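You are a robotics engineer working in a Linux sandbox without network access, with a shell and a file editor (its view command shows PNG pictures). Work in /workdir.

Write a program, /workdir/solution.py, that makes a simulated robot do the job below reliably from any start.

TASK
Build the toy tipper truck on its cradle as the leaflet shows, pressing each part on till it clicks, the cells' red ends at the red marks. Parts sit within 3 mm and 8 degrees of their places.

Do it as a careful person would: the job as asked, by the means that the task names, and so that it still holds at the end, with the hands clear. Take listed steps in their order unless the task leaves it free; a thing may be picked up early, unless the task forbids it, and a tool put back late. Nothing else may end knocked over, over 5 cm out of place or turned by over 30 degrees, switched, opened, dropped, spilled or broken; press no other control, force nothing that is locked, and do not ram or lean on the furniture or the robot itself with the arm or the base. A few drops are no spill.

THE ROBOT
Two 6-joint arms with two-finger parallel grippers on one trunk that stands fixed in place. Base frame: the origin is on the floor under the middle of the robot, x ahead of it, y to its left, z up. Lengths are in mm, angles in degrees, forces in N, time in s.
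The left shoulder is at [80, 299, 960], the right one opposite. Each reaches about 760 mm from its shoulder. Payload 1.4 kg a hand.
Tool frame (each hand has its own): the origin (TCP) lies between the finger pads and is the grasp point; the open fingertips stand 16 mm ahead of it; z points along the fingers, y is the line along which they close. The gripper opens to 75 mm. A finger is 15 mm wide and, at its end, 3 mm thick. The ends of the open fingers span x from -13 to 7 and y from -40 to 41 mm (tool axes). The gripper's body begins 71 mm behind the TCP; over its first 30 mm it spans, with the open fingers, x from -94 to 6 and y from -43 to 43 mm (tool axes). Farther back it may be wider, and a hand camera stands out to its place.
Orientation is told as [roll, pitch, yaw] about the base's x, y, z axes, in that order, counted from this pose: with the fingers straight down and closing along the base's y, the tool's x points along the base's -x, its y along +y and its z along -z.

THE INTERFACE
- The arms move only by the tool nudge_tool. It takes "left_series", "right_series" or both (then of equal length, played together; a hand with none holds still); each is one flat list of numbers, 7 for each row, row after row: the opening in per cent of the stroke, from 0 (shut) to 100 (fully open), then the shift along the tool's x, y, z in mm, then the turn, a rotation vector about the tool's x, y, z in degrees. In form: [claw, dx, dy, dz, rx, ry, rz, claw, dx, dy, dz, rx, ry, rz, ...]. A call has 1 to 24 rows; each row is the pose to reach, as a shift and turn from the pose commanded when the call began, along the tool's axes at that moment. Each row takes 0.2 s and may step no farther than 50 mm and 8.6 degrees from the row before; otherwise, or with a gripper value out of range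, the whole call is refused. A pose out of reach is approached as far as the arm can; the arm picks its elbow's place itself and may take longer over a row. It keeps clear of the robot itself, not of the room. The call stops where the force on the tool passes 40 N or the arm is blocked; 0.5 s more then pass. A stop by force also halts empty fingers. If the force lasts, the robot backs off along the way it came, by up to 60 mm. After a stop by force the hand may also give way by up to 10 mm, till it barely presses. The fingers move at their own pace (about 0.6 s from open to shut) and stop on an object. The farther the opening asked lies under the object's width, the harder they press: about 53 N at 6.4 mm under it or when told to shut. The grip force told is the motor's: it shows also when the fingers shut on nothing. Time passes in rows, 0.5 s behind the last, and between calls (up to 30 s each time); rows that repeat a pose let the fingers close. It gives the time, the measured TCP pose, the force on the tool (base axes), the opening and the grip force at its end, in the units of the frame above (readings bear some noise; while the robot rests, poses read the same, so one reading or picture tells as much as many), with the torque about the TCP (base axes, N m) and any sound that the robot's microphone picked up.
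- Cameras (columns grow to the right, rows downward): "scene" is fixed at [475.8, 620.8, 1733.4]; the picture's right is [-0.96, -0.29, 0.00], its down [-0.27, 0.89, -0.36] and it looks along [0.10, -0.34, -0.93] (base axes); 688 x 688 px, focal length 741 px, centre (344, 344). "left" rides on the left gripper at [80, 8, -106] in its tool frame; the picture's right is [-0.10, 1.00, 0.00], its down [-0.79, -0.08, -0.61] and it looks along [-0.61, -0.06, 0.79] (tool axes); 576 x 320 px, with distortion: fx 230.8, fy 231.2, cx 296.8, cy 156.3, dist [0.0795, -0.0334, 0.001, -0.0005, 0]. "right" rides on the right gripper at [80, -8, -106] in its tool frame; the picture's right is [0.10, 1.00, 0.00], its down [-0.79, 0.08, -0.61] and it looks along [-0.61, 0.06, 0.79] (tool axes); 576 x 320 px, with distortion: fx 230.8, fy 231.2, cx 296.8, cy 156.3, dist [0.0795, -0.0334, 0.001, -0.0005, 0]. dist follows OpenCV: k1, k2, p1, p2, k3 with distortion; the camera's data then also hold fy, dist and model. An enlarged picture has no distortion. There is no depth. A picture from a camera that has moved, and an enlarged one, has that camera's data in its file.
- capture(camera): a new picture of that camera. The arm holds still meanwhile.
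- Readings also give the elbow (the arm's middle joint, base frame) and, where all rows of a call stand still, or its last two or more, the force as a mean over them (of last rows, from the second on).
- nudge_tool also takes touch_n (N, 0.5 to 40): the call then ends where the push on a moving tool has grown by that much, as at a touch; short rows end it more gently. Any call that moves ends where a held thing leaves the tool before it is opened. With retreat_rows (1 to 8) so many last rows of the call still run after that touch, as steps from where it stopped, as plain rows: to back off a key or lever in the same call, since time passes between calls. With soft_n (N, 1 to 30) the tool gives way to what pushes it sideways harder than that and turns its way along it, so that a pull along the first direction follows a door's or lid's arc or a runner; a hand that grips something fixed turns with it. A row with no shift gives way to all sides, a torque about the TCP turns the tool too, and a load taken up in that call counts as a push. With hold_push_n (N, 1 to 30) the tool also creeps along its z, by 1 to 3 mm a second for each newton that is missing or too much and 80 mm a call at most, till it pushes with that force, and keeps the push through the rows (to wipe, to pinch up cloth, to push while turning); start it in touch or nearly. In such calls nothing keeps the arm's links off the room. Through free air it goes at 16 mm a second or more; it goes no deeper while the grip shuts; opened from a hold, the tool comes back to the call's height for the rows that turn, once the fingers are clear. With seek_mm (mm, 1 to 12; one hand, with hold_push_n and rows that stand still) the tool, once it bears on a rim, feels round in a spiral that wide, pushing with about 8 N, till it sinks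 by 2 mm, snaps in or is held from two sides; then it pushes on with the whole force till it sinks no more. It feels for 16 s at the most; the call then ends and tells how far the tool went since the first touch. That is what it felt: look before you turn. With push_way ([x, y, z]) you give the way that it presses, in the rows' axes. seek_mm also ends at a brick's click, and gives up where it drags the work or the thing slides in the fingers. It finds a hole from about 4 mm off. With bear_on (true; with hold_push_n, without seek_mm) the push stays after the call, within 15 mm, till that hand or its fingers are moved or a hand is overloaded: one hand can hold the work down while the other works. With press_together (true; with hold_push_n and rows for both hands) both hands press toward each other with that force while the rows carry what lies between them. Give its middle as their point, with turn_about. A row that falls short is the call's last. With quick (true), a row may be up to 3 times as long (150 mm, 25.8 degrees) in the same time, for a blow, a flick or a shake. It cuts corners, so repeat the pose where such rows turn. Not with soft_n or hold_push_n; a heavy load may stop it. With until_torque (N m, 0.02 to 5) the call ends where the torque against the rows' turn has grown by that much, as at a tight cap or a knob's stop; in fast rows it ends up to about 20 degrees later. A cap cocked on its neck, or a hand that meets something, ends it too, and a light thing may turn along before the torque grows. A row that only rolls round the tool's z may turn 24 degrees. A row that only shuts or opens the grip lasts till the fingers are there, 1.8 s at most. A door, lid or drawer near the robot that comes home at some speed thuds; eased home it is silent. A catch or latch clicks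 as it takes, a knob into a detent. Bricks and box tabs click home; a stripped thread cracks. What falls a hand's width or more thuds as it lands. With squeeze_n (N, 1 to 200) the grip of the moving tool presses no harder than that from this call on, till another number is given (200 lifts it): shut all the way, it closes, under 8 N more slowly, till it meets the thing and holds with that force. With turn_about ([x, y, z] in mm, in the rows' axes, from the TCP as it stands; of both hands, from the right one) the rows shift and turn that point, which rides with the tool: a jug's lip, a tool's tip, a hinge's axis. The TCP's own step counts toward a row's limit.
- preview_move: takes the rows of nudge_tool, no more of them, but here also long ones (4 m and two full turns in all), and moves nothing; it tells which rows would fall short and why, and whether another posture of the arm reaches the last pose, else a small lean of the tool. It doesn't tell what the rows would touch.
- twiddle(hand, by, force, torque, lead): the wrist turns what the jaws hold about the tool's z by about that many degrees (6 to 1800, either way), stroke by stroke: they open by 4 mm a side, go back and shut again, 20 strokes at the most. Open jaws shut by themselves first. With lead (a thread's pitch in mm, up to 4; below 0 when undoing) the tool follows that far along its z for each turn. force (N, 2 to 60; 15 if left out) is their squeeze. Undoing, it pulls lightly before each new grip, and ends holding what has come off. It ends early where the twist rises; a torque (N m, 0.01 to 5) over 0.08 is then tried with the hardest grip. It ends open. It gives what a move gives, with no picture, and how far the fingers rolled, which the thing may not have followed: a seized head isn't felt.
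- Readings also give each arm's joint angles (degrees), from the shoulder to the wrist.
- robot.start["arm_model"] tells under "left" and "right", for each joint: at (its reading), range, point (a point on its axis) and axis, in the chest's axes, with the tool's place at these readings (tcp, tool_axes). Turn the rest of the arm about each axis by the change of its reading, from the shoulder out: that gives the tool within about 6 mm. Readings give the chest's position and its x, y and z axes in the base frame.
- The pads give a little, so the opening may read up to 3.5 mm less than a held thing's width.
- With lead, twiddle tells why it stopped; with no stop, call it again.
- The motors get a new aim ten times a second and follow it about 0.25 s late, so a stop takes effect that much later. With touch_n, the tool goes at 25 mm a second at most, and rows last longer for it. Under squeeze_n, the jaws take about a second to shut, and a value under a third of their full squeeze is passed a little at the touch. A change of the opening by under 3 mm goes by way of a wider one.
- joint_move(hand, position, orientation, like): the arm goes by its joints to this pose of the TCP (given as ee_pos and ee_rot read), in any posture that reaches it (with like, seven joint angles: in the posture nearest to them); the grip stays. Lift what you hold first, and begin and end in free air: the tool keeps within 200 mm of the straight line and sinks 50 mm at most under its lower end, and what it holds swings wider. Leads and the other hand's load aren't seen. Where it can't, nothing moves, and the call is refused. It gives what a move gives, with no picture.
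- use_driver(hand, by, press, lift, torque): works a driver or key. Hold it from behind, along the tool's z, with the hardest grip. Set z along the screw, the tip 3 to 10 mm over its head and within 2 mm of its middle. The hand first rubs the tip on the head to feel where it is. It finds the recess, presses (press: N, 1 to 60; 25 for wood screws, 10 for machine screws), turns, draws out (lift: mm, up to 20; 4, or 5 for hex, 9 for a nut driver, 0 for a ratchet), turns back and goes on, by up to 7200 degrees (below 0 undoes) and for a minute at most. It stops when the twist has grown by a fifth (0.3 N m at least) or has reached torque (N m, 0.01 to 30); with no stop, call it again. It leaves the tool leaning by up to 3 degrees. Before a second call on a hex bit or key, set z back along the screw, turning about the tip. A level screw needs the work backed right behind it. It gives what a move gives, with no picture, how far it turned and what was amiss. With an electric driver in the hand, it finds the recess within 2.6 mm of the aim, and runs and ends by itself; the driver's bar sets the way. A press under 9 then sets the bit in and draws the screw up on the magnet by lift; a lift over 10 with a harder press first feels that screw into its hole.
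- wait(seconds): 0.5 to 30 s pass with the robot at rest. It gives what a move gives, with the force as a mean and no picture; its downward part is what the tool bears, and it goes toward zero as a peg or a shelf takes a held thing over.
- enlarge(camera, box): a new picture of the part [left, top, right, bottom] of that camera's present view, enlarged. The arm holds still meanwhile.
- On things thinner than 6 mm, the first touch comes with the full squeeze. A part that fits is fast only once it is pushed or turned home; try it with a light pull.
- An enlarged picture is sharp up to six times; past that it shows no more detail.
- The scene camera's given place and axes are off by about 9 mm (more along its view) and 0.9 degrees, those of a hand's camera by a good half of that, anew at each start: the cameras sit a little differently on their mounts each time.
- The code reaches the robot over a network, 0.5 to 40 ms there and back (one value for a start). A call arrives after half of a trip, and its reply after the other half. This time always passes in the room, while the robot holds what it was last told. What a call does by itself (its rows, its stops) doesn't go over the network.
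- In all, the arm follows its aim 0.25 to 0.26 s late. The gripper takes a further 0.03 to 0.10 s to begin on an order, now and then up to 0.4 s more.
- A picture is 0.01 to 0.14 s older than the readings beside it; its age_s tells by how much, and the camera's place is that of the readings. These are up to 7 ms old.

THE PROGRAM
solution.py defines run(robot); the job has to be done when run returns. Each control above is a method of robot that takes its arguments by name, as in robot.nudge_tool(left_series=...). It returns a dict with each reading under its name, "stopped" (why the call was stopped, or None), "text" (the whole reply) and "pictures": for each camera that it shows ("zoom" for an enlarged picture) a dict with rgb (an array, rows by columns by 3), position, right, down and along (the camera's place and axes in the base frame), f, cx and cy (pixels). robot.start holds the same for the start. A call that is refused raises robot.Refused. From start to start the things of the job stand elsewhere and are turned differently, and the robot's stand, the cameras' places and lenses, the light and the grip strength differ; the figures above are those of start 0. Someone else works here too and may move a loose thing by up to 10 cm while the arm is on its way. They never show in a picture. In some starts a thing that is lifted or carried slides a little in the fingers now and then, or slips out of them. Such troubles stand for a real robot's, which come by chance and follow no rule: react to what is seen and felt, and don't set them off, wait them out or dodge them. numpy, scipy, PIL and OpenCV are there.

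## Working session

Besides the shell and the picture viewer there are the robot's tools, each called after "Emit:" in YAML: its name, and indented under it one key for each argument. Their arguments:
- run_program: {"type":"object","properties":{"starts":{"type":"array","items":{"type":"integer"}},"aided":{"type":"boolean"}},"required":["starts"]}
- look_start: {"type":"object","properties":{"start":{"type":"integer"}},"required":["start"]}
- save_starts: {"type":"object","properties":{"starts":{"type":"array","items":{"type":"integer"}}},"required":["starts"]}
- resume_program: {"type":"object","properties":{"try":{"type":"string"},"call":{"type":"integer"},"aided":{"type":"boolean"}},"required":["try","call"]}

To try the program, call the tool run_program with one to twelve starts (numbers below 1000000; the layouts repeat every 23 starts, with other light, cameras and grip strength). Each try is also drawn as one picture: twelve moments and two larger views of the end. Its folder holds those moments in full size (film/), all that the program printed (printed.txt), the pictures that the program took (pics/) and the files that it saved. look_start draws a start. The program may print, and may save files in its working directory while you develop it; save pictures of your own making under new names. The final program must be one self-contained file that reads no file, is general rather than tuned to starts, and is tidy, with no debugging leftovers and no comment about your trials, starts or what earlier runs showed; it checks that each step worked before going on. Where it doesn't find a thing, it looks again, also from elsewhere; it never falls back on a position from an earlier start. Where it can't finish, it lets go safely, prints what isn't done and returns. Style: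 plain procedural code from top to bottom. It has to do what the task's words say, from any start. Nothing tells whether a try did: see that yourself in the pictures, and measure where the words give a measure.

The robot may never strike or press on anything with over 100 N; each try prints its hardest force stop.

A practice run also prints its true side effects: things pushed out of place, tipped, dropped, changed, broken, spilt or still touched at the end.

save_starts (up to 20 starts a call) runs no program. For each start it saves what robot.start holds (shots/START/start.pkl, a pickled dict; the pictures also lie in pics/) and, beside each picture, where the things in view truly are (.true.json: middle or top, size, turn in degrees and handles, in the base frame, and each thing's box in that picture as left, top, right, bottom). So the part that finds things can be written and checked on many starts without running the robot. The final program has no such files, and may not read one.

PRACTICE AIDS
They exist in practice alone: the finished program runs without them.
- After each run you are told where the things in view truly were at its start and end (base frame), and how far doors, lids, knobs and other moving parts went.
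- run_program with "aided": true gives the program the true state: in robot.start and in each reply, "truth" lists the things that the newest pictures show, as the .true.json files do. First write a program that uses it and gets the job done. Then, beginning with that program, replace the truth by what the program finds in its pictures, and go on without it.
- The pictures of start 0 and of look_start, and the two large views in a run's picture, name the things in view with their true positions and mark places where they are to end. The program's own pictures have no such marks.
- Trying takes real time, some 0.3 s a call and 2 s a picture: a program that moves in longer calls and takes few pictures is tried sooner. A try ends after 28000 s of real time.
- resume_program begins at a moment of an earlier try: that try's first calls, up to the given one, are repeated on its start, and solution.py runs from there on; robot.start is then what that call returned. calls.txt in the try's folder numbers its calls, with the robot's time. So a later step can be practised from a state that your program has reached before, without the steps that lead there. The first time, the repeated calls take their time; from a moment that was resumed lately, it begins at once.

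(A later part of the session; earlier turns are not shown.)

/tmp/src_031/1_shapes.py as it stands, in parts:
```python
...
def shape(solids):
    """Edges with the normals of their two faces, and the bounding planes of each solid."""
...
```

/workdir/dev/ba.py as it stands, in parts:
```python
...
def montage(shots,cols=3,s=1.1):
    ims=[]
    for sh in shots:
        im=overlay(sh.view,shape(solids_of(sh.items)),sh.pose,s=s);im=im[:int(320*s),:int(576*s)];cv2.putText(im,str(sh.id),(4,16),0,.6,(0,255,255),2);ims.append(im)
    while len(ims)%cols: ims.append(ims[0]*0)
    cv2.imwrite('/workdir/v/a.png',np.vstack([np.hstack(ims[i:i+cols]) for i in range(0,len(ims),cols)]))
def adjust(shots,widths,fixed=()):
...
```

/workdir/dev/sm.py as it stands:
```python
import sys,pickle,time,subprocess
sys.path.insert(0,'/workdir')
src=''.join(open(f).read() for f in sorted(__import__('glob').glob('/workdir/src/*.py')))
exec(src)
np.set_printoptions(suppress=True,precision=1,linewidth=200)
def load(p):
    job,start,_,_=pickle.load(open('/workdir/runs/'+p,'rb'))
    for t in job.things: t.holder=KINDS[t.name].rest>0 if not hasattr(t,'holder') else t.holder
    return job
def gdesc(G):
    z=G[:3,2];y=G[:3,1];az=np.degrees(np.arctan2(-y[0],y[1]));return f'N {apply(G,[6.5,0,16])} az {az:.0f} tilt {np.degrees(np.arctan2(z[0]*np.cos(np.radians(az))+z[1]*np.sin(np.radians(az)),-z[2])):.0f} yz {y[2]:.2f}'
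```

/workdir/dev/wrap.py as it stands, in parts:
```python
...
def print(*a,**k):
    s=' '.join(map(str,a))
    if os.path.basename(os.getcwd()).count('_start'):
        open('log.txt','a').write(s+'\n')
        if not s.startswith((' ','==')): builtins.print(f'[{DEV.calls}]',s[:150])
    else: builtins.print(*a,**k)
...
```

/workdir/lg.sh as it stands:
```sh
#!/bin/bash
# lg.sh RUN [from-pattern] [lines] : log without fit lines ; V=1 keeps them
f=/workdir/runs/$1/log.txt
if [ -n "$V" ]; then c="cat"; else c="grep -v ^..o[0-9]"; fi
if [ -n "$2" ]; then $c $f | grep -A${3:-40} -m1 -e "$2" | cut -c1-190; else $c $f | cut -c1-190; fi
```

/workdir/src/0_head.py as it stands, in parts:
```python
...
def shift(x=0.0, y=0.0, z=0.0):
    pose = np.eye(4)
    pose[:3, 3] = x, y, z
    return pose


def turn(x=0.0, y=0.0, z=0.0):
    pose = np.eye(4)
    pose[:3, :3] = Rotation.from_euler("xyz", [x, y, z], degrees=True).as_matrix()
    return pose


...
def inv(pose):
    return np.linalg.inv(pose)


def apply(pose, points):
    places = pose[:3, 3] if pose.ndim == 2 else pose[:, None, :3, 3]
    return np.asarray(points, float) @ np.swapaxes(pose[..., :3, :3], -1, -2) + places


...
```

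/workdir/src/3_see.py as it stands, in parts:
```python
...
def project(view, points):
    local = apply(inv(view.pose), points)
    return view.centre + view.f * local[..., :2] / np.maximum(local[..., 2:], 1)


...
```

```bash
cd /workdir; ./lg.sh 033_start1 | sed -n '1,400p' | grep -v '^ spot [a-z]* ' | awk '/choose_grip.*chassis/{p=1} p' | head -24; echo ......; ./lg.sh 033_start1 "CK wheel1" 70
```

```text
 choose_grip[43] chassis at [  5.6 -95.2  17. ] h 2 up [0. 0. 1.]: N [50. -0.  8.] az 180 tilt 26 lie None 
 grasp[52] True width 53.4 in hand [-0.6  0.  -0.1 -0.   0.   0. ] q [ 17.1  42.4  95.3  28.1 114.1  62.1] 16s
  [55] stopped in row 1 (left hand): the held thing left the tool; the commanded pose is now the measured one
chassis: the chassis left the fingers
 spot_fallen[62] 0.86 [  7. -97.  18.] up [ 0. -0.  1.] | 0.79 [  7. -97.  18.] up [ 0. -0.  1.] | 29s
 spot_fallen[68] 0.86 [  7. -97.  18.] up [ 0. -0.  1.] | 0.66 [  1. -97.  18.] up [-0.  0.  1.] | 36s
 seek_near[71] round [  5.2 -91.6  30.7] r 66 lost False at [  6.8 -96.1  17. ] up [0. 0. 1.] h 3 125s
  TRUE [((6.0, -97.0, 17.0), 3, 0)]
== CK seek72 call 72 clock 216.3 real 478
 choose_grip[72] chassis at [  6.8 -96.1  17. ] h 3 up [0. 0. 1.]: N [50. -0.  8.] az 180 tilt 26 lie None 
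 grasp[81] True width 52.5 in hand [-0.5  0.   1.3 -0.   0.   0. ] q [ 17.2  42.1  95.4  28.4 114.3  63.1] 14s
 offer[92] 9 calls aside [0. 0. 0.] miss [0.  0.9 1.2 0.  0.2 0.1] q [ 22.   56.9  55.2  54.4 114.8  65.4] 28s
 go_in[93] off [-0.1 -0.3  0.2] 
 press[94] F [ 0.   0.  -3.3] off [ 0.5 -0.3 -0.5 -0.1  0.1 -0. ] read [-0.7  1.   5. ] 
 press[95] F [ 0.   0.  -6.6] off [ 0.8 -0.2 -1.6 -0.1 -0.1 -0.1] read [-1.   0.9  6.9] 
 press_home[95] clicked False read [-1.   0.9  6.9] 
 how_far_out[96] 1.0 
 review[102] lost False off [ 0.8 -0.5  0.1 -0.1 -0.5 -0.2] 
  TRUE chassis [-0.4 -1.6 40.   0. ] 0 [('chassis', '[0. 0. 0. 0.]', 0)]
== CK chassis1 call 103 clock 291.3 real 550
 choose_grip[103] axle at [  82.8 -171.9    7. ] h 98 up [0. 0. 1.]: N [-6.   0.   8.5] az -0 tilt 28 lie None 
 grasp[114] True width 29.0 in hand [-1.9  0.   0.4  0.  -0.4  0. ] q [  6.1  23.5 130.9  -0.8  76.5 -27. ] 15s
 offer[125] 9 calls aside [0. 0. 0.] miss [ 0.9 -0.2 -1.  -0.3  0.1 -0.1] q [ 21.4  57.9  50.7  60.4 108.6  65.7] 31s
 go_in[126] off [-1.1  0.3  1.7] 
......
== CK wheel1 call 342 clock 695.4 real 1147
 choose_grip[342] wheel at [268.4 -41.4  27.5] h 1 up [0. 0. 1.]: N [-0. -4. -5.] az 90 tilt 36 lie None 
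 grasp[352] True width 42.4 in hand [-1.5 -0.   0.1  0.  -0.1  0. ] q [ 42.4  26.8 124.   -8.6  89.2  -1.1] 24s
  [362] stopped in row 2 (left hand): the held thing left the tool; the commanded pose is now the measured one
wheel: the wheel left the fingers
 spot_fallen[369] 0.80 [ 54. -20.  81.] up [-0.   0.4  0.9] | 0.72 [ 81. -16.  80.] up [ 0.  -0.1  1. ] | 16s
 seek_near[372] round [ 59.3 -53.8  34.7] r 66 lost False at [74.7 -1.  79.4] up [ 0.1 -0.7  0.7] h -173 42s
  TRUE [((62.0, -92.0, 8.0), 16, 180)]
== CK seek373 call 373 clock 739.9 real 1265
 choose_grip[373] wheel at [74.7 -1.  79.4] h -173 up [ 0.1 -0.7  0.7]: W N [74.4 -4.7 72.1] az 97 tilt 26 lie (0, 0) 
wheel: the wheel was moved
 choose_grip[384] wheel at [74.3  7.7 79.4] h 7 up [-0.1  0.8  0.5]: W N [73.7  8.1 71.3] az 97 tilt 55 lie (0, 0) 
wheel: the wheel isn't where it was
 spot_fallen[395] 0.88 [112.   8.  74.] up [0.  0.7 0.8] | 0.87 [108.  54.  22.] up [0.  0.7 0.8] | 16s
 seek_near[398] round [74.3  7.7 55.6] r 66 lost False at [105.6  53.9  22.6] up [-0.  -0.7  0.8] h -179 51s
  TRUE [((62.0, -92.0, 8.0), 16, 180)]
== CK seek399 call 399 clock 792.4 real 1364
 choose_grip[399] wheel at [105.6  53.9  22.6] h -179 up [-0.  -0.7  0.8]: N [ 0.   7.7 -2.7] az -90 tilt -18 lie (0, 0) 
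wheel: the wheel was moved
 choose_grip[409] wheel at [108.1  59.5  22.6] h 3 up [0.  0.7 0.7]: N [-0.  -7.4 -3.5] az 90 tilt -12 lie (0, 0) 
 grasp[413] False width 60.0  
 choose_grip[413] wheel at [106.1  71.3  22.6] h -179 up [-0.  -0.8  0.7]: W N [106.2  66.9  17.6] az 91 tilt 40 lie (0, 0) 
wheel: the wheel isn't where it was
 spot_fallen[430] 0.98 [171.  48.  22.] up [0.  0.7 0.7] | 0.92 [158.  56.  14.] up [0.  0.7 0.7] | 19s
 seek_near[433] round [104.   71.3  15.8] r 66 lost False at [161.3  57.1  13.9] up [-0.  -0.7  0.7] h -180 41s
  TRUE [((62.0, -92.0, 8.0), 16, 180)]
== CK seek434 call 434 clock 860.4 real 1465
 choose_grip[434] wheel at [161.3  57.1  13.9] h -180 up [-0.  -0.7  0.7]: W N [161.4  51.4  10.6] az 90 tilt 22 lie (0, 0) 
 grasp[438] False width 59.9  
 choose_grip[438] wheel at [159.2  56.2  13.9] h 0 up [0.  0.7 0.7]: N [-0.  -6.4  1.4] az 90 tilt -21 lie (0, 0) 
 grasp[442] False width 59.9  
 choose_grip[442] wheel at [161.6  58.   13.9] h -180 up [-0.  -0.7  0.7]: W N [161.7  54.5   6.5] az 90 tilt 27 lie (0, 0) 
wheel: the wheel was moved
 choose_grip[452] wheel at [166.6  57.4  13.9] h -2 up [-0.   0.7  0.7]: W N [166.3  51.6  10.8] az 88 tilt 20 lie (0, 0) 
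 grasp[456] False width 59.6  
 choose_grip[456] wheel at [162.1  57.   13.9] h -179 up [-0.  -0.7  0.7]: N [0.  6.4 1.4] az -90 tilt -21 lie (0, 0) 
wheel: the wheel was moved
 choose_grip[466] wheel at [163.8  53.7  13.9] h 1 up [0.  0.8 0.6]: W N [163.8  47.9  10.9] az 91 tilt 19 lie (0, 0) 
 grasp[470] False width 60.0  
 choose_grip[470] wheel at [163.7  56.1  13.9] h -180 up [-0.  -0.7  0.7]: N [0.  6.4 1.4] az -90 tilt -21 lie (0, 0) 
wheel: the wheel was moved
 choose_grip[480] wheel at [164.   54.2  13.9] h 0 up [0.  0.8 0.6]: W N [164.   48.5  10.8] az 90 tilt 20 lie (0, 0) 
 grasp[484] False width 59.9  
 choose_grip[484] wheel at [162.7  57.1  13.9] h -180 up [-0.  -0.7  0.7]: N [0.  6.4 1.4] az -90 tilt -21 lie (0, 0) 
wheel: the wheel was moved
 choose_grip[495] wheel at [162.8  53.3  13.9] h 0 up [0.  0.8 0.6]: W N [162.8  47.6  10.8] az 90 tilt 20 lie (0, 0) 
wheel: the wheel was moved
 choose_grip[508] wheel at [162.6  60.2  13.9] h -179 up [-0.  -0.7  0.7]: W N [162.7  54.8  10.1] az 91 tilt 27 lie (0, 0) 
wheel: the wheel isn't where it was
 spot_fallen[522] 0.87 [176. 123.  20.] up [0. 0. 1.] | 0.87 [170. 119.  21.] up [0.  0.8 0.7] | 21s
 seek_near[525] round [163.1  58.8   9.7] r 66 lost False at [174.9 123.7  22. ] up [0. 0. 1.] h 92 43s
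  TRUE [((62.0, -92.0, 8.0), 16, 180)]
== CK seek526 call 526 clock 1006.8 real 1676
wheel: the hand can't get at the wheel
wheel: the hand can't get at the wheel
wheel: the hand can't get at the wheel
wheel: the hand can't get at the wheel
wheel: the hand can't get at the wheel
wheel: the hand can't get at the wheel
wheel: the hand can't get at the wheel
wheel: the hand can't get at the wheel
  TRUE chassis [-1.1 -0.8 40.   0. ] 0 [('wheel', '[-61.3 -37.4  10.    1. ]', 90)]
== CK wheel1 call 548 clock 1060.7 real 1712
FAILED wheel Trouble("the wheel can't be fitted")
the wheel can't be fitted
Not fitted: wheel, wheel, wheel, cab, bed, beacon
```

```bash
cd /workdir && ls runs/033_start*/sf*; V=1 ./lg.sh 033_start1 "spot_fallen.369" 6;  V=1 ./lg.sh 033_start1 "wheel left" 4; ls runs/033_start1/pics | grep -E '^(36|37)' | grep -v json
```

```text
runs/033_start1/sf0062.pkl
runs/033_start1/sf0068.pkl
runs/033_start1/sf0369.pkl
runs/033_start1/sf0395.pkl
runs/033_start1/sf0430.pkl
runs/033_start1/sf0522.pkl
runs/033_start26/sf0129.pkl
runs/033_start26/sf0135.pkl
runs/033_start26/sf0141.pkl
runs/033_start26/sf0229.pkl
runs/033_start26/sf0235.pkl
runs/033_start26/sf0242.pkl
runs/033_start26/sf0246.pkl
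runs/033_start26/sf0252.pkl
runs/033_start26/sf0258.pkl
runs/033_start26/sf0264.pkl
runs/033_start26/sf0272.pkl
runs/033_start26/sf0278.pkl
runs/033_start26/sf0284.pkl
runs/033_start26/sf0290.pkl
runs/033_start26/sf0296.pkl
runs/033_start26/sf0302.pkl
runs/033_start26/sf0309.pkl
runs/033_start26/sf0315.pkl
runs/033_start26/sf0321.pkl
runs/033_start26/sf0327.pkl
runs/033_start26/sf0333.pkl
runs/033_start26/sf0339.pkl
runs/033_start26/sf0345.pkl
runs/033_start26/sf0351.pkl
runs/033_start26/sf0382.pkl
runs/033_start26/sf0440.pkl
runs/033_start26/sf0499.pkl
runs/033_start26/sf0538.pkl
runs/033_start26/sf0544.pkl
runs/033_start26/sf0654.pkl
runs/033_start26/sf0659.pkl
runs/033_start26/sf0664.pkl
runs/033_start26/sf0668.pkl
runs/033_start28/sf0059.pkl
runs/033_start28/sf0065.pkl
runs/033_start28/sf0071.pkl
runs/033_start28/sf0097.pkl
runs/033_start28/sf0103.pkl
runs/033_start28/sf0109.pkl
runs/033_start28/sf0161.pkl
runs/033_start28/sf0167.pkl
runs/033_start28/sf0174.pkl
runs/033_start28/sf0303.pkl
runs/033_start28/sf0319.pkl
runs/033_start28/sf0342.pkl
runs/033_start28/sf0348.pkl
runs/033_start28/sf0363.pkl
runs/033_start28/sf0369.pkl
runs/033_start28/sf0385.pkl
runs/033_start28/sf0391.pkl
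runs/033_start28/sf0413.pkl
runs/033_start28/sf0419.pkl
runs/033_start28/sf0425.pkl
runs/033_start28/sf0563.pkl
runs/033_start28/sf0697.pkl
runs/033_start28/sf0715.pkl
runs/033_start28/sf0735.pkl
runs/033_start28/sf0755.pkl
runs/033_start28/sf0775.pkl
runs/033_start28/sf0793.pkl
runs/033_start28/sf0799.pkl
runs/033_start28/sf0883.pkl
runs/033_start28/sf0889.pkl
runs/033_start28/sf0905.pkl
runs/033_start28/sf0911.pkl
runs/033_start28/sf0927.pkl
runs/033_start28/sf0933.pkl
runs/033_start28/sf0949.pkl
runs/033_start28/sf0955.pkl
runs/033_start28/sf0971.pkl
runs/033_start28/sf0977.pkl
runs/033_start28/sf0993.pkl
runs/033_start28/sf0999.pkl
runs/033_start28/sf1015.pkl
runs/033_start28/sf1021.pkl
runs/033_start28/sf1036.pkl
runs/033_start28/sf1042.pkl
runs/033_start28/sf1058.pkl
runs/033_start28/sf1073.pkl
runs/033_start28/sf1079.pkl
runs/033_start28/sf1094.pkl
runs/033_start28/sf1100.pkl
runs/033_start28/sf1116.pkl
runs/033_start28/sf1122.pkl
runs/033_start28/sf1137.pkl
runs/033_start28/sf1143.pkl
runs/033_start28/sf1158.pkl
runs/033_start28/sf1164.pkl
runs/033_start28/sf1185.pkl
runs/033_start28/sf1191.pkl
runs/033_start9/sf0148.pkl
runs/033_start9/sf0154.pkl
runs/033_start9/sf0186.pkl
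runs/033_start9/sf0192.pkl
 spot_fallen[369] 0.80 [ 54. -20.  81.] up [-0.   0.4  0.9] | 0.72 [ 81. -16.  80.] up [ 0.  -0.1  1. ] | 16s
  o156 fit_fallen share 0.47 n 96 d [-0.3  0.2  0.3 -0.1 -0.2 -0.3] 1.4s
  o157 fit_fallen share 0.45 n 79 d [-0.6  1.  -1.  -0.   0.7 -0.3] 0.8s
  o158 fit_fallen share 0.52 n 108 d [-0.4 -1.1  1.6 -2.  -0.1  0. ] 1.6s
 seek_near[372] round [ 59.3 -53.8  34.7] r 66 lost False at [74.7 -1.  79.4] up [ 0.1 -0.7  0.7] h -173 42s
  TRUE [((62.0, -92.0, 8.0), 16, 180)]
== CK seek373 call 373 clock 739.9 real 1265
wheel: the wheel left the fingers
  o155 locate_hand share 0.36 n 1390 d [ 1.5 -2.5  0.8 -0.4 -0.  -0.3] 1.4s
 spot_fallen[369] 0.80 [ 54. -20.  81.] up [-0.   0.4  0.9] | 0.72 [ 81. -16.  80.] up [ 0.  -0.1  1. ] | 16s
  o156 fit_fallen share 0.47 n 96 d [-0.3  0.2  0.3 -0.1 -0.2 -0.3] 1.4s
  o157 fit_fallen share 0.45 n 79 d [-0.6  1.  -1.  -0.   0.7 -0.3] 0.8s
360_zoom.png
363_zoom.png
368_zoom.png
369_zoom.png
371_zoom.png
379_scene.png
```

```bash
cd /workdir && cat > /tmp/v1.py <<'E'
exec(open('/workdir/dev/sm.py').read())
WB0=shift(601,175.8,748)@turn(z=-135)
out=[]
for p in sys.argv[1:]:
    job,view,thing,area,seats,count,truth=pickle.load(open('/workdir/runs/'+p+'.pkl','rb'))
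    im=(255*(view.rgb/255.)**.8).astype(np.uint8).copy()
    for t in truth or []:
        if t['name'].endswith(thing.name):
            q=project(view,apply(inv(WB0),t['centre']));cv2.circle(im,(int(q[0]),int(q[1])),4,(255,0,255),1)
    cv2.putText(im,p+' '+thing.name,(4,14),0,.5,(255,255,0),1)
    im=cv2.resize(im,(720,400)) if im.shape[0]!=im.shape[1] else cv2.copyMakeBorder(cv2.resize(im,(400,400)),0,0,0,320,0)
    out.append(im);print(p,view.rgb.shape,view.f,view.pose[:3,3])
while len(out)%2: out.append(out[-1]*0)
cv2.imwrite('/workdir/v/a.png',np.vstack([np.hstack(out[i:i+2]) for i in range(0,len(out),2)])[...,::-1])
E
python3 /tmp/v1.py 033_start1/sf0369 033_start1/sf0430 033_start26/sf0229 033_start28/sf0303 033_start28/sf0697 033_start28/sf0883
```

```text
033_start1/sf0369 (320, 576, 3) 406.5 [  99.6 -139.8  220.1]
033_start1/sf0430 (320, 576, 3) 459.4 [148.7 -80.  156.7]
033_start26/sf0229 (320, 576, 3) 420.3 [  33.5 -134.7  181. ]
033_start28/sf0303 (320, 576, 3) 415.5 [   7.6 -159.4  201.1]
033_start28/sf0697 (320, 576, 3) 456.4 [104.7 -96.3 175.8]
033_start28/sf0883 (320, 576, 3) 457.9 [107.1 -96.7 176.2]
```

View /workdir/v/a.png

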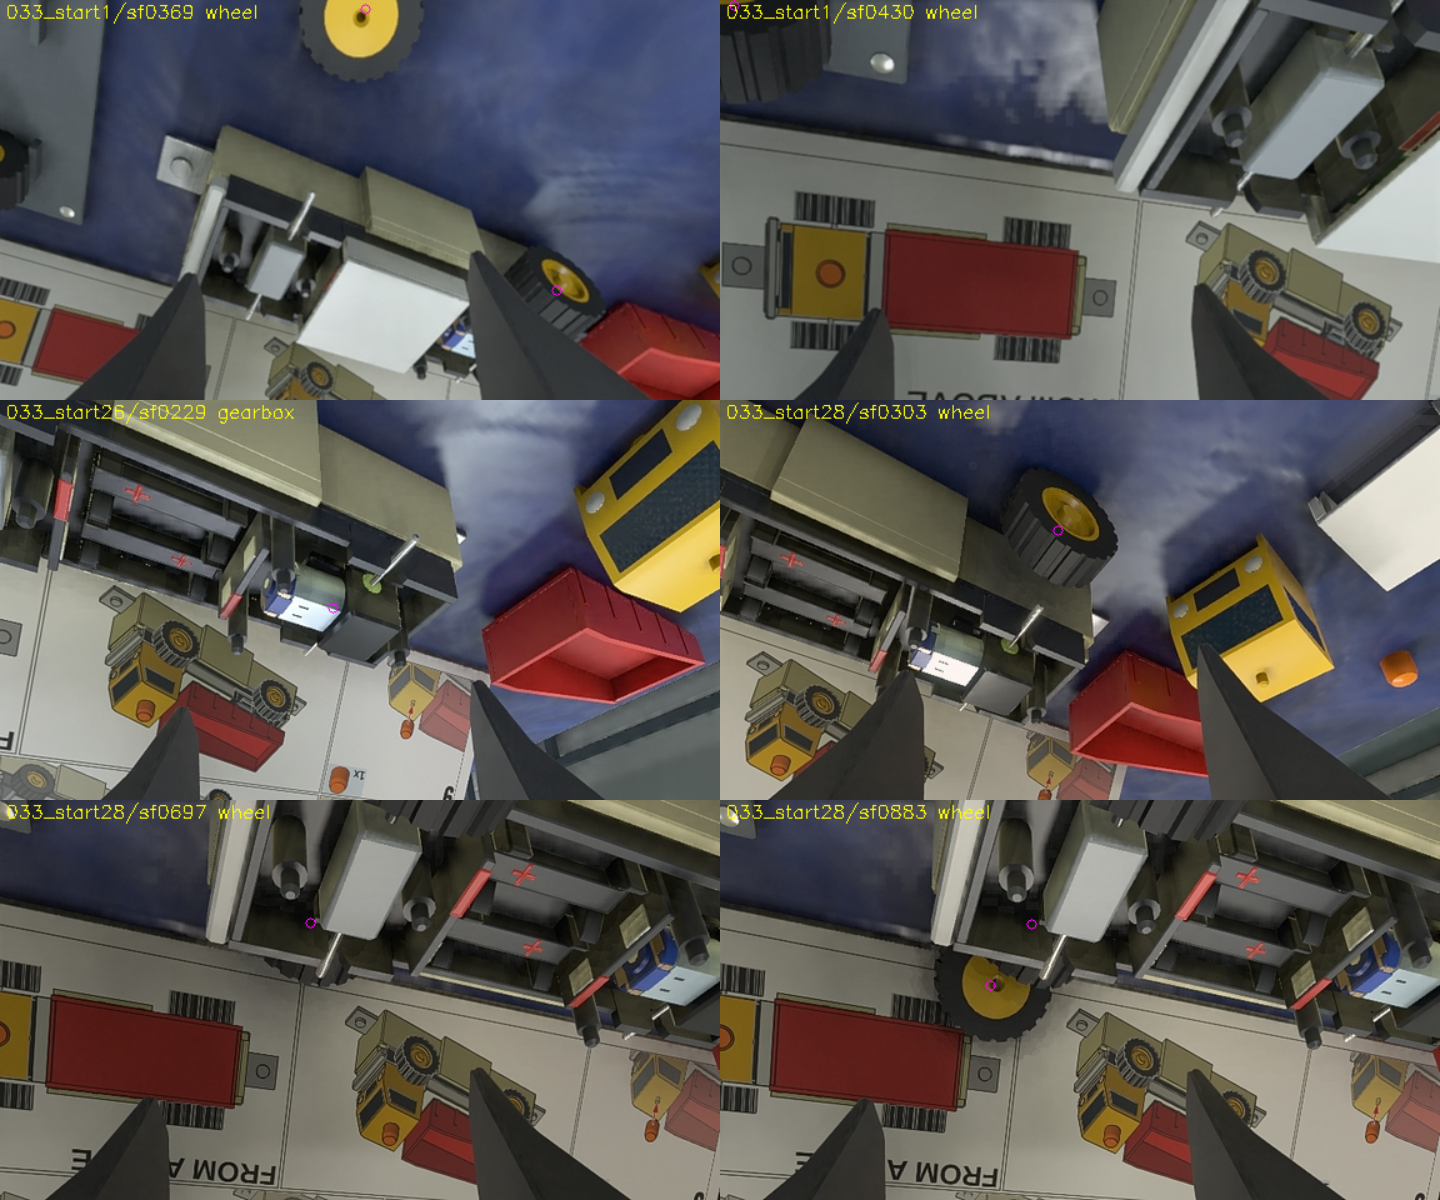

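```bash
cd /workdir && grep -l "left the tool" runs/*/log.txt runs/*/printed.txt runs/*/calls.txt 2>/dev/null; for d in runs/0[12][0-9]_* runs/03*; do n=$(wc -l < $d/calls.txt); echo -n "$(basename $d):$n "; done; echo; grep -B3 -A1 "left the tool" runs/031_start1/log.txt | cut -c1-200; sed -n '50,57p;352,364p' runs/033_start1/calls.txt | cut -c1-200
```

```text
runs/031_start1/log.txt
runs/033_start1/log.txt
runs/033_start28/log.txt
runs/016_start1/printed.txt
runs/026_start0/printed.txt
011_start0:40 012_start0:117 013_start0:123 014_start0:52 015_start0:403 016_start1:184 017_start1:200 018_start1:188 019_start1:253 020_start0:873 020_start2:1023 021_start2:132 022_start0:541 023_start0:558 024_start0:557 025_start0:472 026_start0:648 027_start0:674 028_start0:683 029_start0:8 029_start1:8 029_start10:8 029_start11:8 029_start2:8 029_start3:8 029_start4:8 029_start5:8 029_start6:8 029_start7:8 029_start8:8 029_start9:8 030_start1:56 030_start28:41 030_start8:41 030_start9:41 031_start1:556 031_start3:585 031_start5:725 031_start9:687 032_start5:431 033_start1:551 033_start26:761 033_start28:1206 033_start9:750 
  o199 locate share 0.04 n 308 d [-0.1 -0.1 -0.3 -0.   0.   0. ] 1.6s
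  o200 locate share 0.08 n 300 d [ 0.9 -0.7  2.  -4.3 -0.2 -0.3] 1.8s
wheel: the wheel doesn't show in the fingers
  [477] stopped in row 1 (left hand): the held thing left the tool; the commanded pose is now the measured one
wheel: the wheel left the fingers
50 164.8 s nudge_tool
51 164.8 s enlarge
52 167.6 s nudge_tool
53 168.6 s nudge_tool
54 168.6 s enlarge
55 171.9 s nudge_tool
56 172.8 s nudge_tool
57 173.9 s nudge_tool
352 712.6 s nudge_tool
353 713.5 s nudge_tool
354 713.6 s enlarge
355 719.9 s nudge_tool
356 721.0 s nudge_tool
357 721.7 s joint_move
358 721.8 s enlarge
359 723.9 s enlarge
360 729.7 s nudge_tool
361 731.6 s nudge_tool
362 732.5 s nudge_tool
363 733.2 s nudge_tool
364 734.3 s nudge_tool
```

```bash
cd /workdir && ./lg.sh 033_start9 "choose_grip" 40; V=1 ./lg.sh 033_start9 "choose_grip" 4
```

```text
 choose_grip[40] chassis at [ 20.5 -85.5  17. ] h -2 up [0. 0. 1.]: N [50. -0.  8.] az 180 tilt 26 lie None 
chassis: the chassis isn't where it was
 spot chassis 1.46 [-35.9 -71.3] h -3
  TRUE [((-33.0, -72.0, 17.0), -3, 0)]
== CK seek54 call 54 clock 156.9 real 350
 choose_grip[54] chassis at [-32.8 -71.5  17. ] h -3 up [0. 0. 1.]: N [50. -0.  8.] az 180 tilt 50 lie (0, 0) 
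 grasp[89] True width 53.3 in hand [-1.5  0.  -2.7 -0.   0.   0. ] q [ 21.2  44.8 102.6   3.  133.5  56. ] 80s
 go_in[99] off [ 1.5 -0.3  2.3] 
 press[100] F [ 0.  0. -2.] off [ 2.2 -0.4  1.3 -0.4 -0.2  0.2] read [ 0.  -2.1  3.9] 
 set_down[103] (0, 0) tool N [ 18.9 -77.8  49. ] az -179 tilt 50 32s
 choose_grip[103] chassis at [-29.7 -73.9  17. ] h 0 up [0. 0. 1.]: N [50. -0.  8.] az 180 tilt 54 lie (0, 0) 
 grasp[113] True width 52.9 in hand [ 2.1  0.  -0.4 -0.   0.8  0. ] q [ 22.9  44.4 104.7   1.  139.   58.5] 17s
 go_in[124] off [-0.1 -0.4  1.3] 
 press[125] F [ 0.  0. -2.] off [ 0.1 -0.6  1.  -0.  -0.1 -0.2] read [ 0.7 -1.6  3.3] 
 set_down[128] (0, 0) tool N [ 16.  -78.5  54.8] az -180 tilt 55 28s
 choose_grip[128] chassis at [-29.7 -73.9  17. ] h 0 up [0. 0. 1.]: N [50. -0.  8.] az 180 tilt 54 lie (0, 0) 
chassis: the chassis isn't where it was
 spot_fallen[148] 0.77 [-32. -75.  19.] up [ 0. -0.  1.] | 0.66 [-17. -75.  19.] up [0. 0. 1.] | 20s
 spot_fallen[154] 0.89 [-32. -73.  18.] up [ 0. -0.  1.] | 0.79 [-17. -74.  17.] up [-0.  0.  1.] | 19s
 seek_near[157] round [-30.8 -74.   11.9] r 66 lost False at [-32.6 -73.1  17. ] up [0. 0. 1.] h -1 88s
  TRUE [((-33.0, -74.0, 17.0), -1, 0)]
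== CK seek158 call 158 clock 365.3 real 640
 choose_grip[158] chassis at [-32.6 -73.1  17. ] h -1 up [0. 0. 1.]: N [50. -0.  8.] az 180 tilt 54 lie (0, 0) 
chassis: the chassis isn't where it was
 spot_fallen[186] 0.78 [-32. -75.  18.] up [ 0. -0.  1.] | 0.67 [-17. -76.  19.] up [-0.  0.  1.] | 19s
 spot_fallen[192] 0.88 [-32. -74.  17.] up [ 0. -0.  1.] | 0.78 [-17. -74.  17.] up [0. 0. 1.] | 14s
 seek_near[195] round [-26.7 -74.5  11.9] r 66 lost False at [-32.  -74.3  17. ] up [0. 0. 1.] h -2 80s
  TRUE [((-33.0, -74.0, 17.0), -2, 0)]
== CK seek196 call 196 clock 458.1 real 762
 choose_grip[196] chassis at [-32.  -74.3  17. ] h -2 up [0. 0. 1.]: N [50. -0.  8.] az 180 tilt 50 lie None 
 grasp[229] True width 53.0 in hand [-0.5  0.  -1.3 -0.  -0.3  0. ] q [ 21.   44.2 102.8   4.3 133.6  57.2] 63s
 offer[240] 9 calls aside [0. 0. 0.] miss [ 0.2 -0.1  0.9  0.1 -0.1 -0.1] q [ 28.9  51.5  73.5  35.3 137.7  70.5] 33s
 go_in[241] off [-0.2 -0.5 -0.3] 
 press[242] F [ 0.   0.  -3.3] off [ 0.8 -0.6 -1.2 -0.1  0.1 -0.1] read [ 0.  -1.3  5. ] 
 press[243] F [ 0.   0.  -6.6] off [ 0.4 -0.7 -2.4 -0.6 -0.3 -0.2] read [-0.6 -0.4  6.2] 
 press_home[243] clicked False read [-0.6 -0.4  6.2] 
 how_far_out[244] 1.4 
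 review[250] lost False off [ 0.3  0.1 -0.3 -0.3 -0.2 -0.1] 8s
  TRUE chassis [-0.4 -0.1 40.   0. ] 0 [('chassis', '[0. 0. 0. 0.]', 0)]
== CK chassis1 call 251 clock 574.4 real 892
 choose_grip[251] axle at [  31.8 -159.3    7. ] h 72 up [0. 0. 1.]: N [-6.   0.   8.5] az -0 tilt 28 lie None 
 choose_grip[40] chassis at [ 20.5 -85.5  17. ] h -2 up [0. 0. 1.]: N [50. -0.  8.] az 180 tilt 26 lie None 
  o007 locate share 0.12 n 1192 d [ 5.6  9.8  1.4 -0.3 -0.  -1.5] 1.7s
chassis: the chassis isn't where it was
 spot chassis 1.46 [-35.9 -71.3] h -3
  TRUE [((-33.0, -72.0, 17.0), -3, 0)]
```

```bash
cd /workdir && grep -B4 -A1 "left the tool" runs/016_start1/printed.txt runs/026_start0/printed.txt | cut -c1-230; ./lg.sh 033_start26 "FORCED DROP axle" 400 | grep -v -E '^ (press|go_in|offer)|CK seek' | cut -c1-170
```

```text
runs/016_start1/printed.txt-== CK axle call 90 clock 121.9 real 229
runs/016_start1/printed.txt-choose gearbox 1.6 pick 2.5 seat 8.0 N [-1.   0.  12.5] z [  -0.    0. -100.]
runs/016_start1/printed.txt-  pick miss 2 [-0.2 -1.6 -0.4 -0.3 -0.2  0.3] [-12.9  42.6  93.7  41.3  90.3 114.3]
runs/016_start1/printed.txt-  width 25.1 45.2 [-1.4  0.9  2.8  0.   0.2  0.1]
runs/016_start1/printed.txt:  [100] stopped in row 8 (left hand): the held thing left the tool; the commanded pose is now the measured one
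runs/016_start1/printed.txt-  ins miss 3 [-0.3  0.7 -0.1  0.1 -0.1  0.2] [-1.1 60.6 57.8 59.6 90.9 54. ]
--
runs/026_start0/printed.txt-  o255 locate share 0.77 n 85 d [ 1.8 -1.7 -0.2  3.2  2.2 -4.2] 0.7s
runs/026_start0/printed.txt- pick[625] True width 14.9 in hand [ 3.6 -0.5 -0.4  1.2 -5.   1.2] 23s
runs/026_start0/printed.txt-  o256 locate share 0.61 n 82 d [ 0.  -0.1 -0.4 -0.   0.1 -0. ] 0.6s
runs/026_start0/printed.txt-  o257 locate share 0.73 n 82 d [ 0.5 -0.2 -0.6 -0.9  1.7 -1. ] 1.0s
runs/026_start0/printed.txt:  [631] heard: thud | stopped in row 3 (left hand): the held thing left the tool; the commanded pose is now the measured one
runs/026_start0/printed.txt-beacon: the beacon left the fingers
FORCED DROP axle above at [66.4 -3.1 74.3]
axle: the axle left the fingers
 spot_fallen[129] 0.59 [62. -1. 53.] up [ 0. -0.  1.] | 0.57 [63. -4. 58.] up [-0.  -0.1  1. ] | 14s
 spot_fallen[135] 0.64 [63. -0. 54.] up [-0.1  0.   1. ] | 0.63 [63. -0. 54.] up [ 0.1 -0.   1. ] | 16s
 spot_fallen[141] 0.66 [61. -0. 52.] up [-0. -0.  1.] | 0.66 [61. -0. 53.] up [0. 0. 1.] | 18s
 seek_near[144] round [65.7 -1.5 51.7] r 66 lost False at [61.3 -0.5 53.1] up [-0. -0.  1.] h -0 110s
  TRUE [((59.0, -0.0, 51.0), 179, 0)]
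  [153] heard: snap
 poke[156] clicked True 13s
  TRUE chassis [-1.1 -0.8 40.   0. ] 0 [('axle', '[ 60.3   0.7   3.  179. ]', 0)]
== CK axle1 call 157 clock 369.8 real 652
 choose_grip[157] gearbox at [ -26.7 -168.3   11.6] h 92 up [0. 0. 1.]: N [-6.   0.  12.5] az -0 tilt 20 lie (0, 0) 
gearbox: the gearbox isn't where it was
 spot gearbox 1.43 [ -83.7 -231.6] h 98
  TRUE [((-86.0, -219.0, 11.0), 99, 0)]
 choose_grip[170] gearbox at [ -85.3 -220.7   11.6] h 98 up [0. 0. 1.]: N [-6.   0.  12.5] az -0 tilt 20 lie (0, 0) 
 grasp[180] True width 25.0 in hand [ 0.   0.  -1.6  0.  -0.1  0. ] q [-14.4  43.9  91.4  31.6  75.  -51.5] 18s
 set_down[192] (0, 0) tool N [  49.  -189.1   53.6] az 37 tilt 20 21s
 choose_grip[192] gearbox at [  61.7 -178.9   11.6] h 36 up [0. 0. 1.]: N [-1.   0.  12.5] az 180 tilt 44 lie None 
 grasp[204] True width 24.8 in hand [ 0.3  0.  -0.7  0.   0.  -0. ] q [ 18.7  42.2 100.3  48.3 134.4 104.2] 21s
FORCED DROP gearbox seat at [-49.9   0.   69.9]
gearbox: the gearbox left the fingers
 spot_fallen[229] 0.58 [-50.   1.  55.] up [-0. -0.  1.] | 0.49 [-63.   1.  67.] up [ 1. -0.  0.] | 18s
 spot_fallen[235] 0.58 [-50.   1.  55.] up [-0.  0.  1.] | 0.49 [-73.  62.  12.] up [0. 0. 1.] | 21s
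 seek_near[238] round [-51.3  -1.4  47.9] r 66 lost True at [-51.3  -1.4  68.4] up [-0. -0.  1.] h 0 88s
 spot_fallen[242] 0.67 [-50.  -1.  60.] up [-0.  -0.1  1. ] | 0.61 [ -99. -269.   25.] up [ 1.   0.1 -0. ] | 59s
 spot_fallen[246] 0.58 [-50.   1.  55.] up [ 0. -0.  1.] | 0.57 [-50.   1.  55.] up [ 0. -0.  1.] | 16s
 spot_fallen[252] 0.58 [-50.   1.  55.] up [-0. -0.  1.] | 0.57 [-54.   4.  65.] up [ 0.  0. -1.] | 12s
 seek_near[255] round [-50.3  -1.1  59.6] r 24 lost True at [-51.3  -1.4  68.4] up [-0. -0.  1.] h 0 99s
 spot_fallen[258] 0.44 [-112. -296.   24.] up [ 1. -0.  0.] | 0.41 [-100. -276.   11.] up [-0.1 -0.1  1. ] | 14s
 spot_fallen[264] 0.47 [ -78. -257.   24.] up [ 1.   0.  -0.2] | 0.43 [ -96. -263.   24.] up [1. 0. 0.] | 11s
 seek_near[267] round [ -98.5 -268.9   24.8] r 24 lost True at [-51.3  -1.4  68.4] up [-0. -0.  1.] h 0 80s
 spot_fallen[272] 0.52 [ 44. 108.  15.] up [-0.1 -0.2 -1. ] | 0.49 [33. 98. 14.] up [ 0.2 -0.  -1. ] | 14s
 spot_fallen[278] 0.54 [ 46. 103.  18.] up [-0.1 -0.2 -1. ] | 0.54 [33. 98. 13.] up [ 0.2 -0.  -1. ] | 13s
 seek_near[281] round [ 47.5 121.6  24.1] r 24 lost True at [-51.3  -1.4  68.4] up [-0. -0.  1.] h 0 91s
 spot_fallen[284] 0.51 [-105.   63.   10.] up [ 0.  0. -1.] | 0.51 [-69.  77.  10.] up [0.1 0.  1. ] | 20s
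 spot_fallen[290] 0.48 [-87.  64.  12.] up [ 0.1  0.  -1. ] | 0.44 [-92.  73.  10.] up [-0.1 -0.1 -1. ] | 18s
 seek_near[293] round [-120.   70.   20.] r 66 lost True at [-51.3  -1.4  68.4] up [-0. -0.  1.] h 0 100s
 spot_fallen[296] 0.48 [-64.  -1.  62.] up [-0.1 -0.1 -1. ] | 0.48 [-66.   4.  60.] up [0. 0. 1.] | 17s
 spot_fallen[302] 0.67 [-50.   1.  55.] up [0. 0. 1.] | 0.52 [-59.  -2.  72.] up [ 1. -0. -0.] | 16s
 seek_near[305] round [-120.  -60.   20.] r 66 lost True at [-51.3  -1.4  68.4] up [-0. -0.  1.] h 0 82s
 spot_fallen[309] 0.54 [-36.  58.  11.] up [ 0.1 -0.1 -1. ] | 0.49 [-53.   5.  65.] up [0.  0.1 1. ] | 18s
 spot_fallen[315] 0.55 [-54.   5.  65.] up [0.  0.1 1. ] | 0.50 [ 51. 108.  14.] up [-0.2 -0.1 -1. ] | 20s
 seek_near[318] round [ 0. 70. 20.] r 66 lost True at [-51.3  -1.4  68.4] up [-0. -0.  1.] h 0 88s
 spot_fallen[321] 0.59 [-30. -33.  81.] up [ 0.1 -0.1  1. ] | 0.53 [ 31. -18.  72.] up [ 0.   0.1 -1. ] | 19s
 spot_fallen[327] 0.52 [-44.  -3.  60.] up [-0.  0.  1.] | 0.48 [18. -7. 69.] up [-0. -0.  1.] | 26s
 seek_near[330] round [  0. -60.  20.] r 66 lost True at [-51.3  -1.4  68.4] up [-0. -0.  1.] h 0 95s
 spot_fallen[333] 0.48 [55. 69. 11.] up [ 0.  -0.1  1. ] | 0.46 [57. 77. 13.] up [-0.1  0.  -1. ] | 18s
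 spot_fallen[339] 0.45 [151.  82.  12.] up [-0.1 -0.1 -1. ] | 0.43 [89. -1. 88.] up [ 1.  -0.   0.1] | 16s
 seek_near[342] round [120.  70.  20.] r 66 lost True at [-51.3  -1.4  68.4] up [-0. -0.  1.] h 0 84s
 spot_fallen[345] 0.52 [ 92. -10.  74.] up [ 0.1 -0.1  1. ] | 0.49 [ 80. -16.  71.] up [-0.1 -0.   1. ] | 18s
 spot_fallen[351] 0.55 [ 86. -21.  69.] up [-0.2 -0.1 -1. ] | 0.53 [78.  6. 75.] up [ 0.  0. -1.] | 27s
 seek_near[354] round [120. -60.  20.] r 66 lost True at [-51.3  -1.4  68.4] up [-0. -0.  1.] h 0 105s
  TRUE [((-52.0, 1.0, 56.0), -1, 0)]
  TRUE chassis [-1.1 -0.8 40.  -1. ] 0 [('gearbox', '[-61.7   0.5   4.4   0. ]', 0)]
== CK gearbox0 call 356 clock 996.5 real 1801
FAILED gearbox Trouble("the gearbox can't be found")
 choose_grip[359] cell at [ 172.7 -162.1   12.5] h 0 up [0. 0. 1.]: N [ 5.  -0.  -3.5] az 180 tilt 24 lie None 
 grasp[368] True width 12.8 in hand [-0.3  0.  -2.2  0.   0.2  0. ] q [ 29.6  26.7 122.8  23.5 114.3  71.3] 15s
FORCED DROP cell above at [ 11.6 -10.6  81.7]
cell: the cell left the fingers
 spot_fallen[382] 1.06 [ 12. -11.  62.] up [-0.1 -0.   1. ] | 1.03 [ 12. -10.  61.] up [-0.1 -0.   1. ] | 12s
 seek_near[385] round [ 11.  -10.8  57.3] r 66 lost False at [ 12.5 -11.   61.7] up [-0.1 -0.   1. ] h -1 31s
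  TRUE [((10.0, -11.0, 61.0), -1, 13)]
 choose_grip[386] cell at [ 12.5 -11.   61.7] h -1 up [-0.1 -0.   1. ]: N [ 5.  -0.  -3.5] az 180 tilt 24 lie None 
 grasp[394] True width 12.9 in hand [-2.4  0.  -6.   0.  -0.6  0. ] q [ 18.9  59.3  53.4  52.6 117.3  57.6] 11s
  [412] heard: snap
  TRUE chassis [-0.4 -0.1 40.   0. ] 0 [('cell', '[ 10.1 -11.3  17.    0. ]', 9)]
== CK cell1 call 416 clock 1120.0 real 1933
 choose_grip[416] cell at [ 172.6 -123.6   12.5] h 0 up [0. 0. 1.]: N [ 5.  -0.  -3.5] az 180 tilt 20 lie (0, 0) 
 grasp[426] True width 13.3 in hand [-2.6  0.  -2.  -0.   0.3 -0. ] q [ 29.7  32.5 112.3  28.8 110.3  71.6] 17s
FORCED DROP cell above at [ 179.3 -166.7   31.5]
cell: the cell left the fingers
 spot_fallen[440] 1.21 [ 183. -172.   17.] up [ 0. -0.  1.] | 10s
 seek_near[441] round [ 179.3 -166.8   21.9] r 66 lost False at [ 183.5 -171.6   16.7] up [ 0. -0.  1.] h -141 23s
  TRUE [((177.0, -170.0, 14.0), -142, 111)]
 choose_grip[442] cell at [ 183.5 -171.6   16.7] h -141 up [ 0. -0.  1.]: N [ 5.  -0.  -3.5] az 180 tilt -12 lie None 
 grasp[451] True width 13.1 in hand [-0.1 -0.  -0.1  0.  -0.3  0. ] q [ 37.6  35.5 111.7  37.1 101.5 -60.8] 14s
  [469] heard: snap
  TRUE chassis [-1.1 -0.8 40.   0. ] 0 [('cell', '[ 10.8 -12.   17.   -1. ]', 11), ('cell', '[ 10.8  10.6  16.  180. ]', 100)]
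== CK cell2 call 473 clock 1219.3 real 2071
 choose_grip[473] cover at [-137.1 -158.7    9.8] h -0 up [0. 0. 1.]: N [ 6. -0.  9.] az 180 tilt 30 lie None 
 grasp[484] True width 53.4 in hand [ 0.4  0.  -0.9  0.   0.  -0. ] q [ -5.   53.7  75.9  25.8 110.1  33.7] 18s
FORCED DROP cover above at [12.7 -0.  83.1]
cover: the cover left the fingers
 spot_fallen[499] 1.09 [12. -0. 59.] up [ 0. -0.  1.] | 1.08 [12. -0. 59.] up [-0.  0.  1.] | 13s
 seek_near[502] round [13.8 -2.  54.7] r 66 lost False at [11.7 -0.2 58.2] up [-0.  0.  1.] h -179 39s
  TRUE [((10.0, -2.0, 59.0), 1, 0)]
  [510] heard: snap
 poke[513] clicked True 14s
  TRUE chassis [-1.1 -0.8 40.   0. ] 0 [('cover', '[10.8 -0.7  7.1  0. ]', 0)]
== CK cover1 call 514 clock 1289.4 real 2164
 choose_grip[514] cab at [-164.1  -78.7   27.9] h 5 up [0. 0. 1.]: N [ 4. -0. 30.] az 180 tilt 42 lie None 
 grasp[523] True width 51.1 in hand [ 1.   0.  -1.5  0.   0.3 -0. ] q [  2.9  66.2  50.3  33.5 123.9  42.6] 17s
FORCED DROP cab above at [ 65.6   1.7 110.6]
cab: the cab left the fingers
 spot_fallen[538] 0.81 [67. -0. 88.] up [ 0. -0.  1.] | 0.79 [67. -0. 88.] up [0. 0. 1.] | 15s
 spot_fallen[544] 0.93 [67.  0. 88.] up [ 0. -0.  1.] | 0.93 [67.  0. 88.] up [ 0. -0.  1.] | 16s
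 seek_near[547] round [66.2  2.1 78.4] r 66 lost False at [67.1 -0.3 87.2] up [ 0. -0.  1.] h 0 74s
  TRUE [((64.0, -1.0, 87.0), 0, 0)]
  [554] heard: snap
 poke[557] clicked True 10s
  TRUE chassis [-1.1 -0.8 40.   0. ] 0 [('cab', '[66.3  0.7 18.1  0. ]', 0)]
== CK cab1 call 558 clock 1374.5 real 2288
 choose_grip[558] bed at [-235.6    8.9   24.2] h -2 up [0. 0. 1.]: N [59.5 -6.  33. ] az 102 tilt 56 lie (0, 0) 
 grasp[566] True width 2.1 in hand [-1.3 -1.4  0.6 -9.8 -0.5 -6.7] q [ -6.7  71.7  47.6  12.3  57.  -28.7] 14s
FORCED DROP bed above at [  68.6 -183.9   32.2]
 set_down[582] (0, 0) tool N [ 112.1 -178.1   86.7] az 92 tilt 60 28s
 choose_grip[582] bed at [  61.7 -178.9   17.6] h 0 up [0. 0. 1.]: N [ 0.  0. 14.] az 180 tilt 42 lie None 
 grasp[593] True width 57.0 in hand [-1.6  0.  -0.6  0.   0.1 -0. ] q [ 17.9  28.7 125.5   3.4 128.3  54.5] 17s
  [604] heard: snap
  TRUE chassis [-1.1 -0.8 40.   0. ] 0 [('bed', '[-30.2   0.7  24.8   0. ]', 0)]
== CK bed1 call 608 clock 1459.1 real 2397
 choose_grip[608] beacon at [-241.1  -75.2    7.9] h 142 up [0. 0. 1.]: N [-3.  0.  4.] az -0 tilt 48 lie None 
 grasp[632] True width 14.9 in hand [ 1.3  0.  -0.8  0.   0.6  0. ] q [-8.3 70.4 54.1  5.8 90.2 -2.7] 40s
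FORCED DROP beacon seat at [ 63.    0.8 128.2]
  [646] heard: thud
beacon: the beacon left the fingers
 spot_fallen[654] 0.32 [ 34.  28. 118.] up [-1. -0.  0.] | 0.10 [ 62.   0. 119.] up [-0. -0.  1.] | 6s
 spot_fallen[659] 0.17 [ 58.   0. 119.] up [0. 0. 1.] | 7s
 seek_near[660] round [63.3  0.3 89.1] r 66 lost True at [ 63.3   0.3 127.3] up [-0.  0.  1.] h 126 42s
 spot_fallen[664] 0.79 [ 247. -179.    8.] up [-1.   0.   0.1] | 0.78 [ 246. -179.    8.] up [-1.  -0.  -0.1] | 8s
 spot_fallen[668] 1.18 [ 251. -182.    7.] up [-1.  0. -0.] | 0.91 [ 251. -182.    7.] up [-1. -0.  0.] | 10s
 seek_near[671] round [ 246.9 -179.3    8.4] r 24 lost False at [ 251.  -181.9    8.1] up [-1.  0.  0.] h 99 35s
  TRUE [((245.0, -179.0, 8.0), -171, 90)]
 choose_grip[672] beacon at [ 251.  -181.9    8.1] h 99 up [-1.  0.  0.]: W N [ 252.3 -189.9    4.1] az 99 tilt -9 lie (0, 90) 
 grasp[682] True width 15.2 in hand [-0.1  0.  -0.3  0.   0.1  0. ] q [ 36.9  39.  106.7  42.4  90.9  -0.9] 16s
 set_down[695] (0, 90) tool N [  68.2 -174.5   46.2] az -121 tilt -8 24s
 choose_grip[695] beacon at [  61.7 -178.9    8.1] h -120 up [-1.  0.  0.]: W N [  60.4 -181.     2.4] az 60 tilt 51 lie (0, 0) 
 grasp[712] True width 15.0 in hand [-0.8  0.  -1.  -0.  -0.  -0. ] q [-10.9  38.  115.8  21.5  39.8 -86.4] 31s
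 set_down[727] (0, 0) tool N [  62.9 -169.7   54.7] az -108 tilt -39 30s
 choose_grip[727] beacon at [  61.7 -178.9    7.9] h 72 up [0. 0. 1.]: N [-2.1  2.1  4. ] az -45 tilt 28 lie None 
 grasp[739] True width 15.0 in hand [-0.6  0.  -1.1 -0.  -0.3 -0. ] q [   0.1   42.1   98.2   49.    64.2 -112.5] 18s
  [754] heard: snap
  TRUE chassis [-0.4 -0.1 40.   0. ] 0 [('beacon', '[  61.     0.    69.1 -157. ]', 0)]
== CK beacon1 call 758 clock 1748.1 real 2773
Not fitted: gearbox, wheel, wheel, wheel, wheel
```

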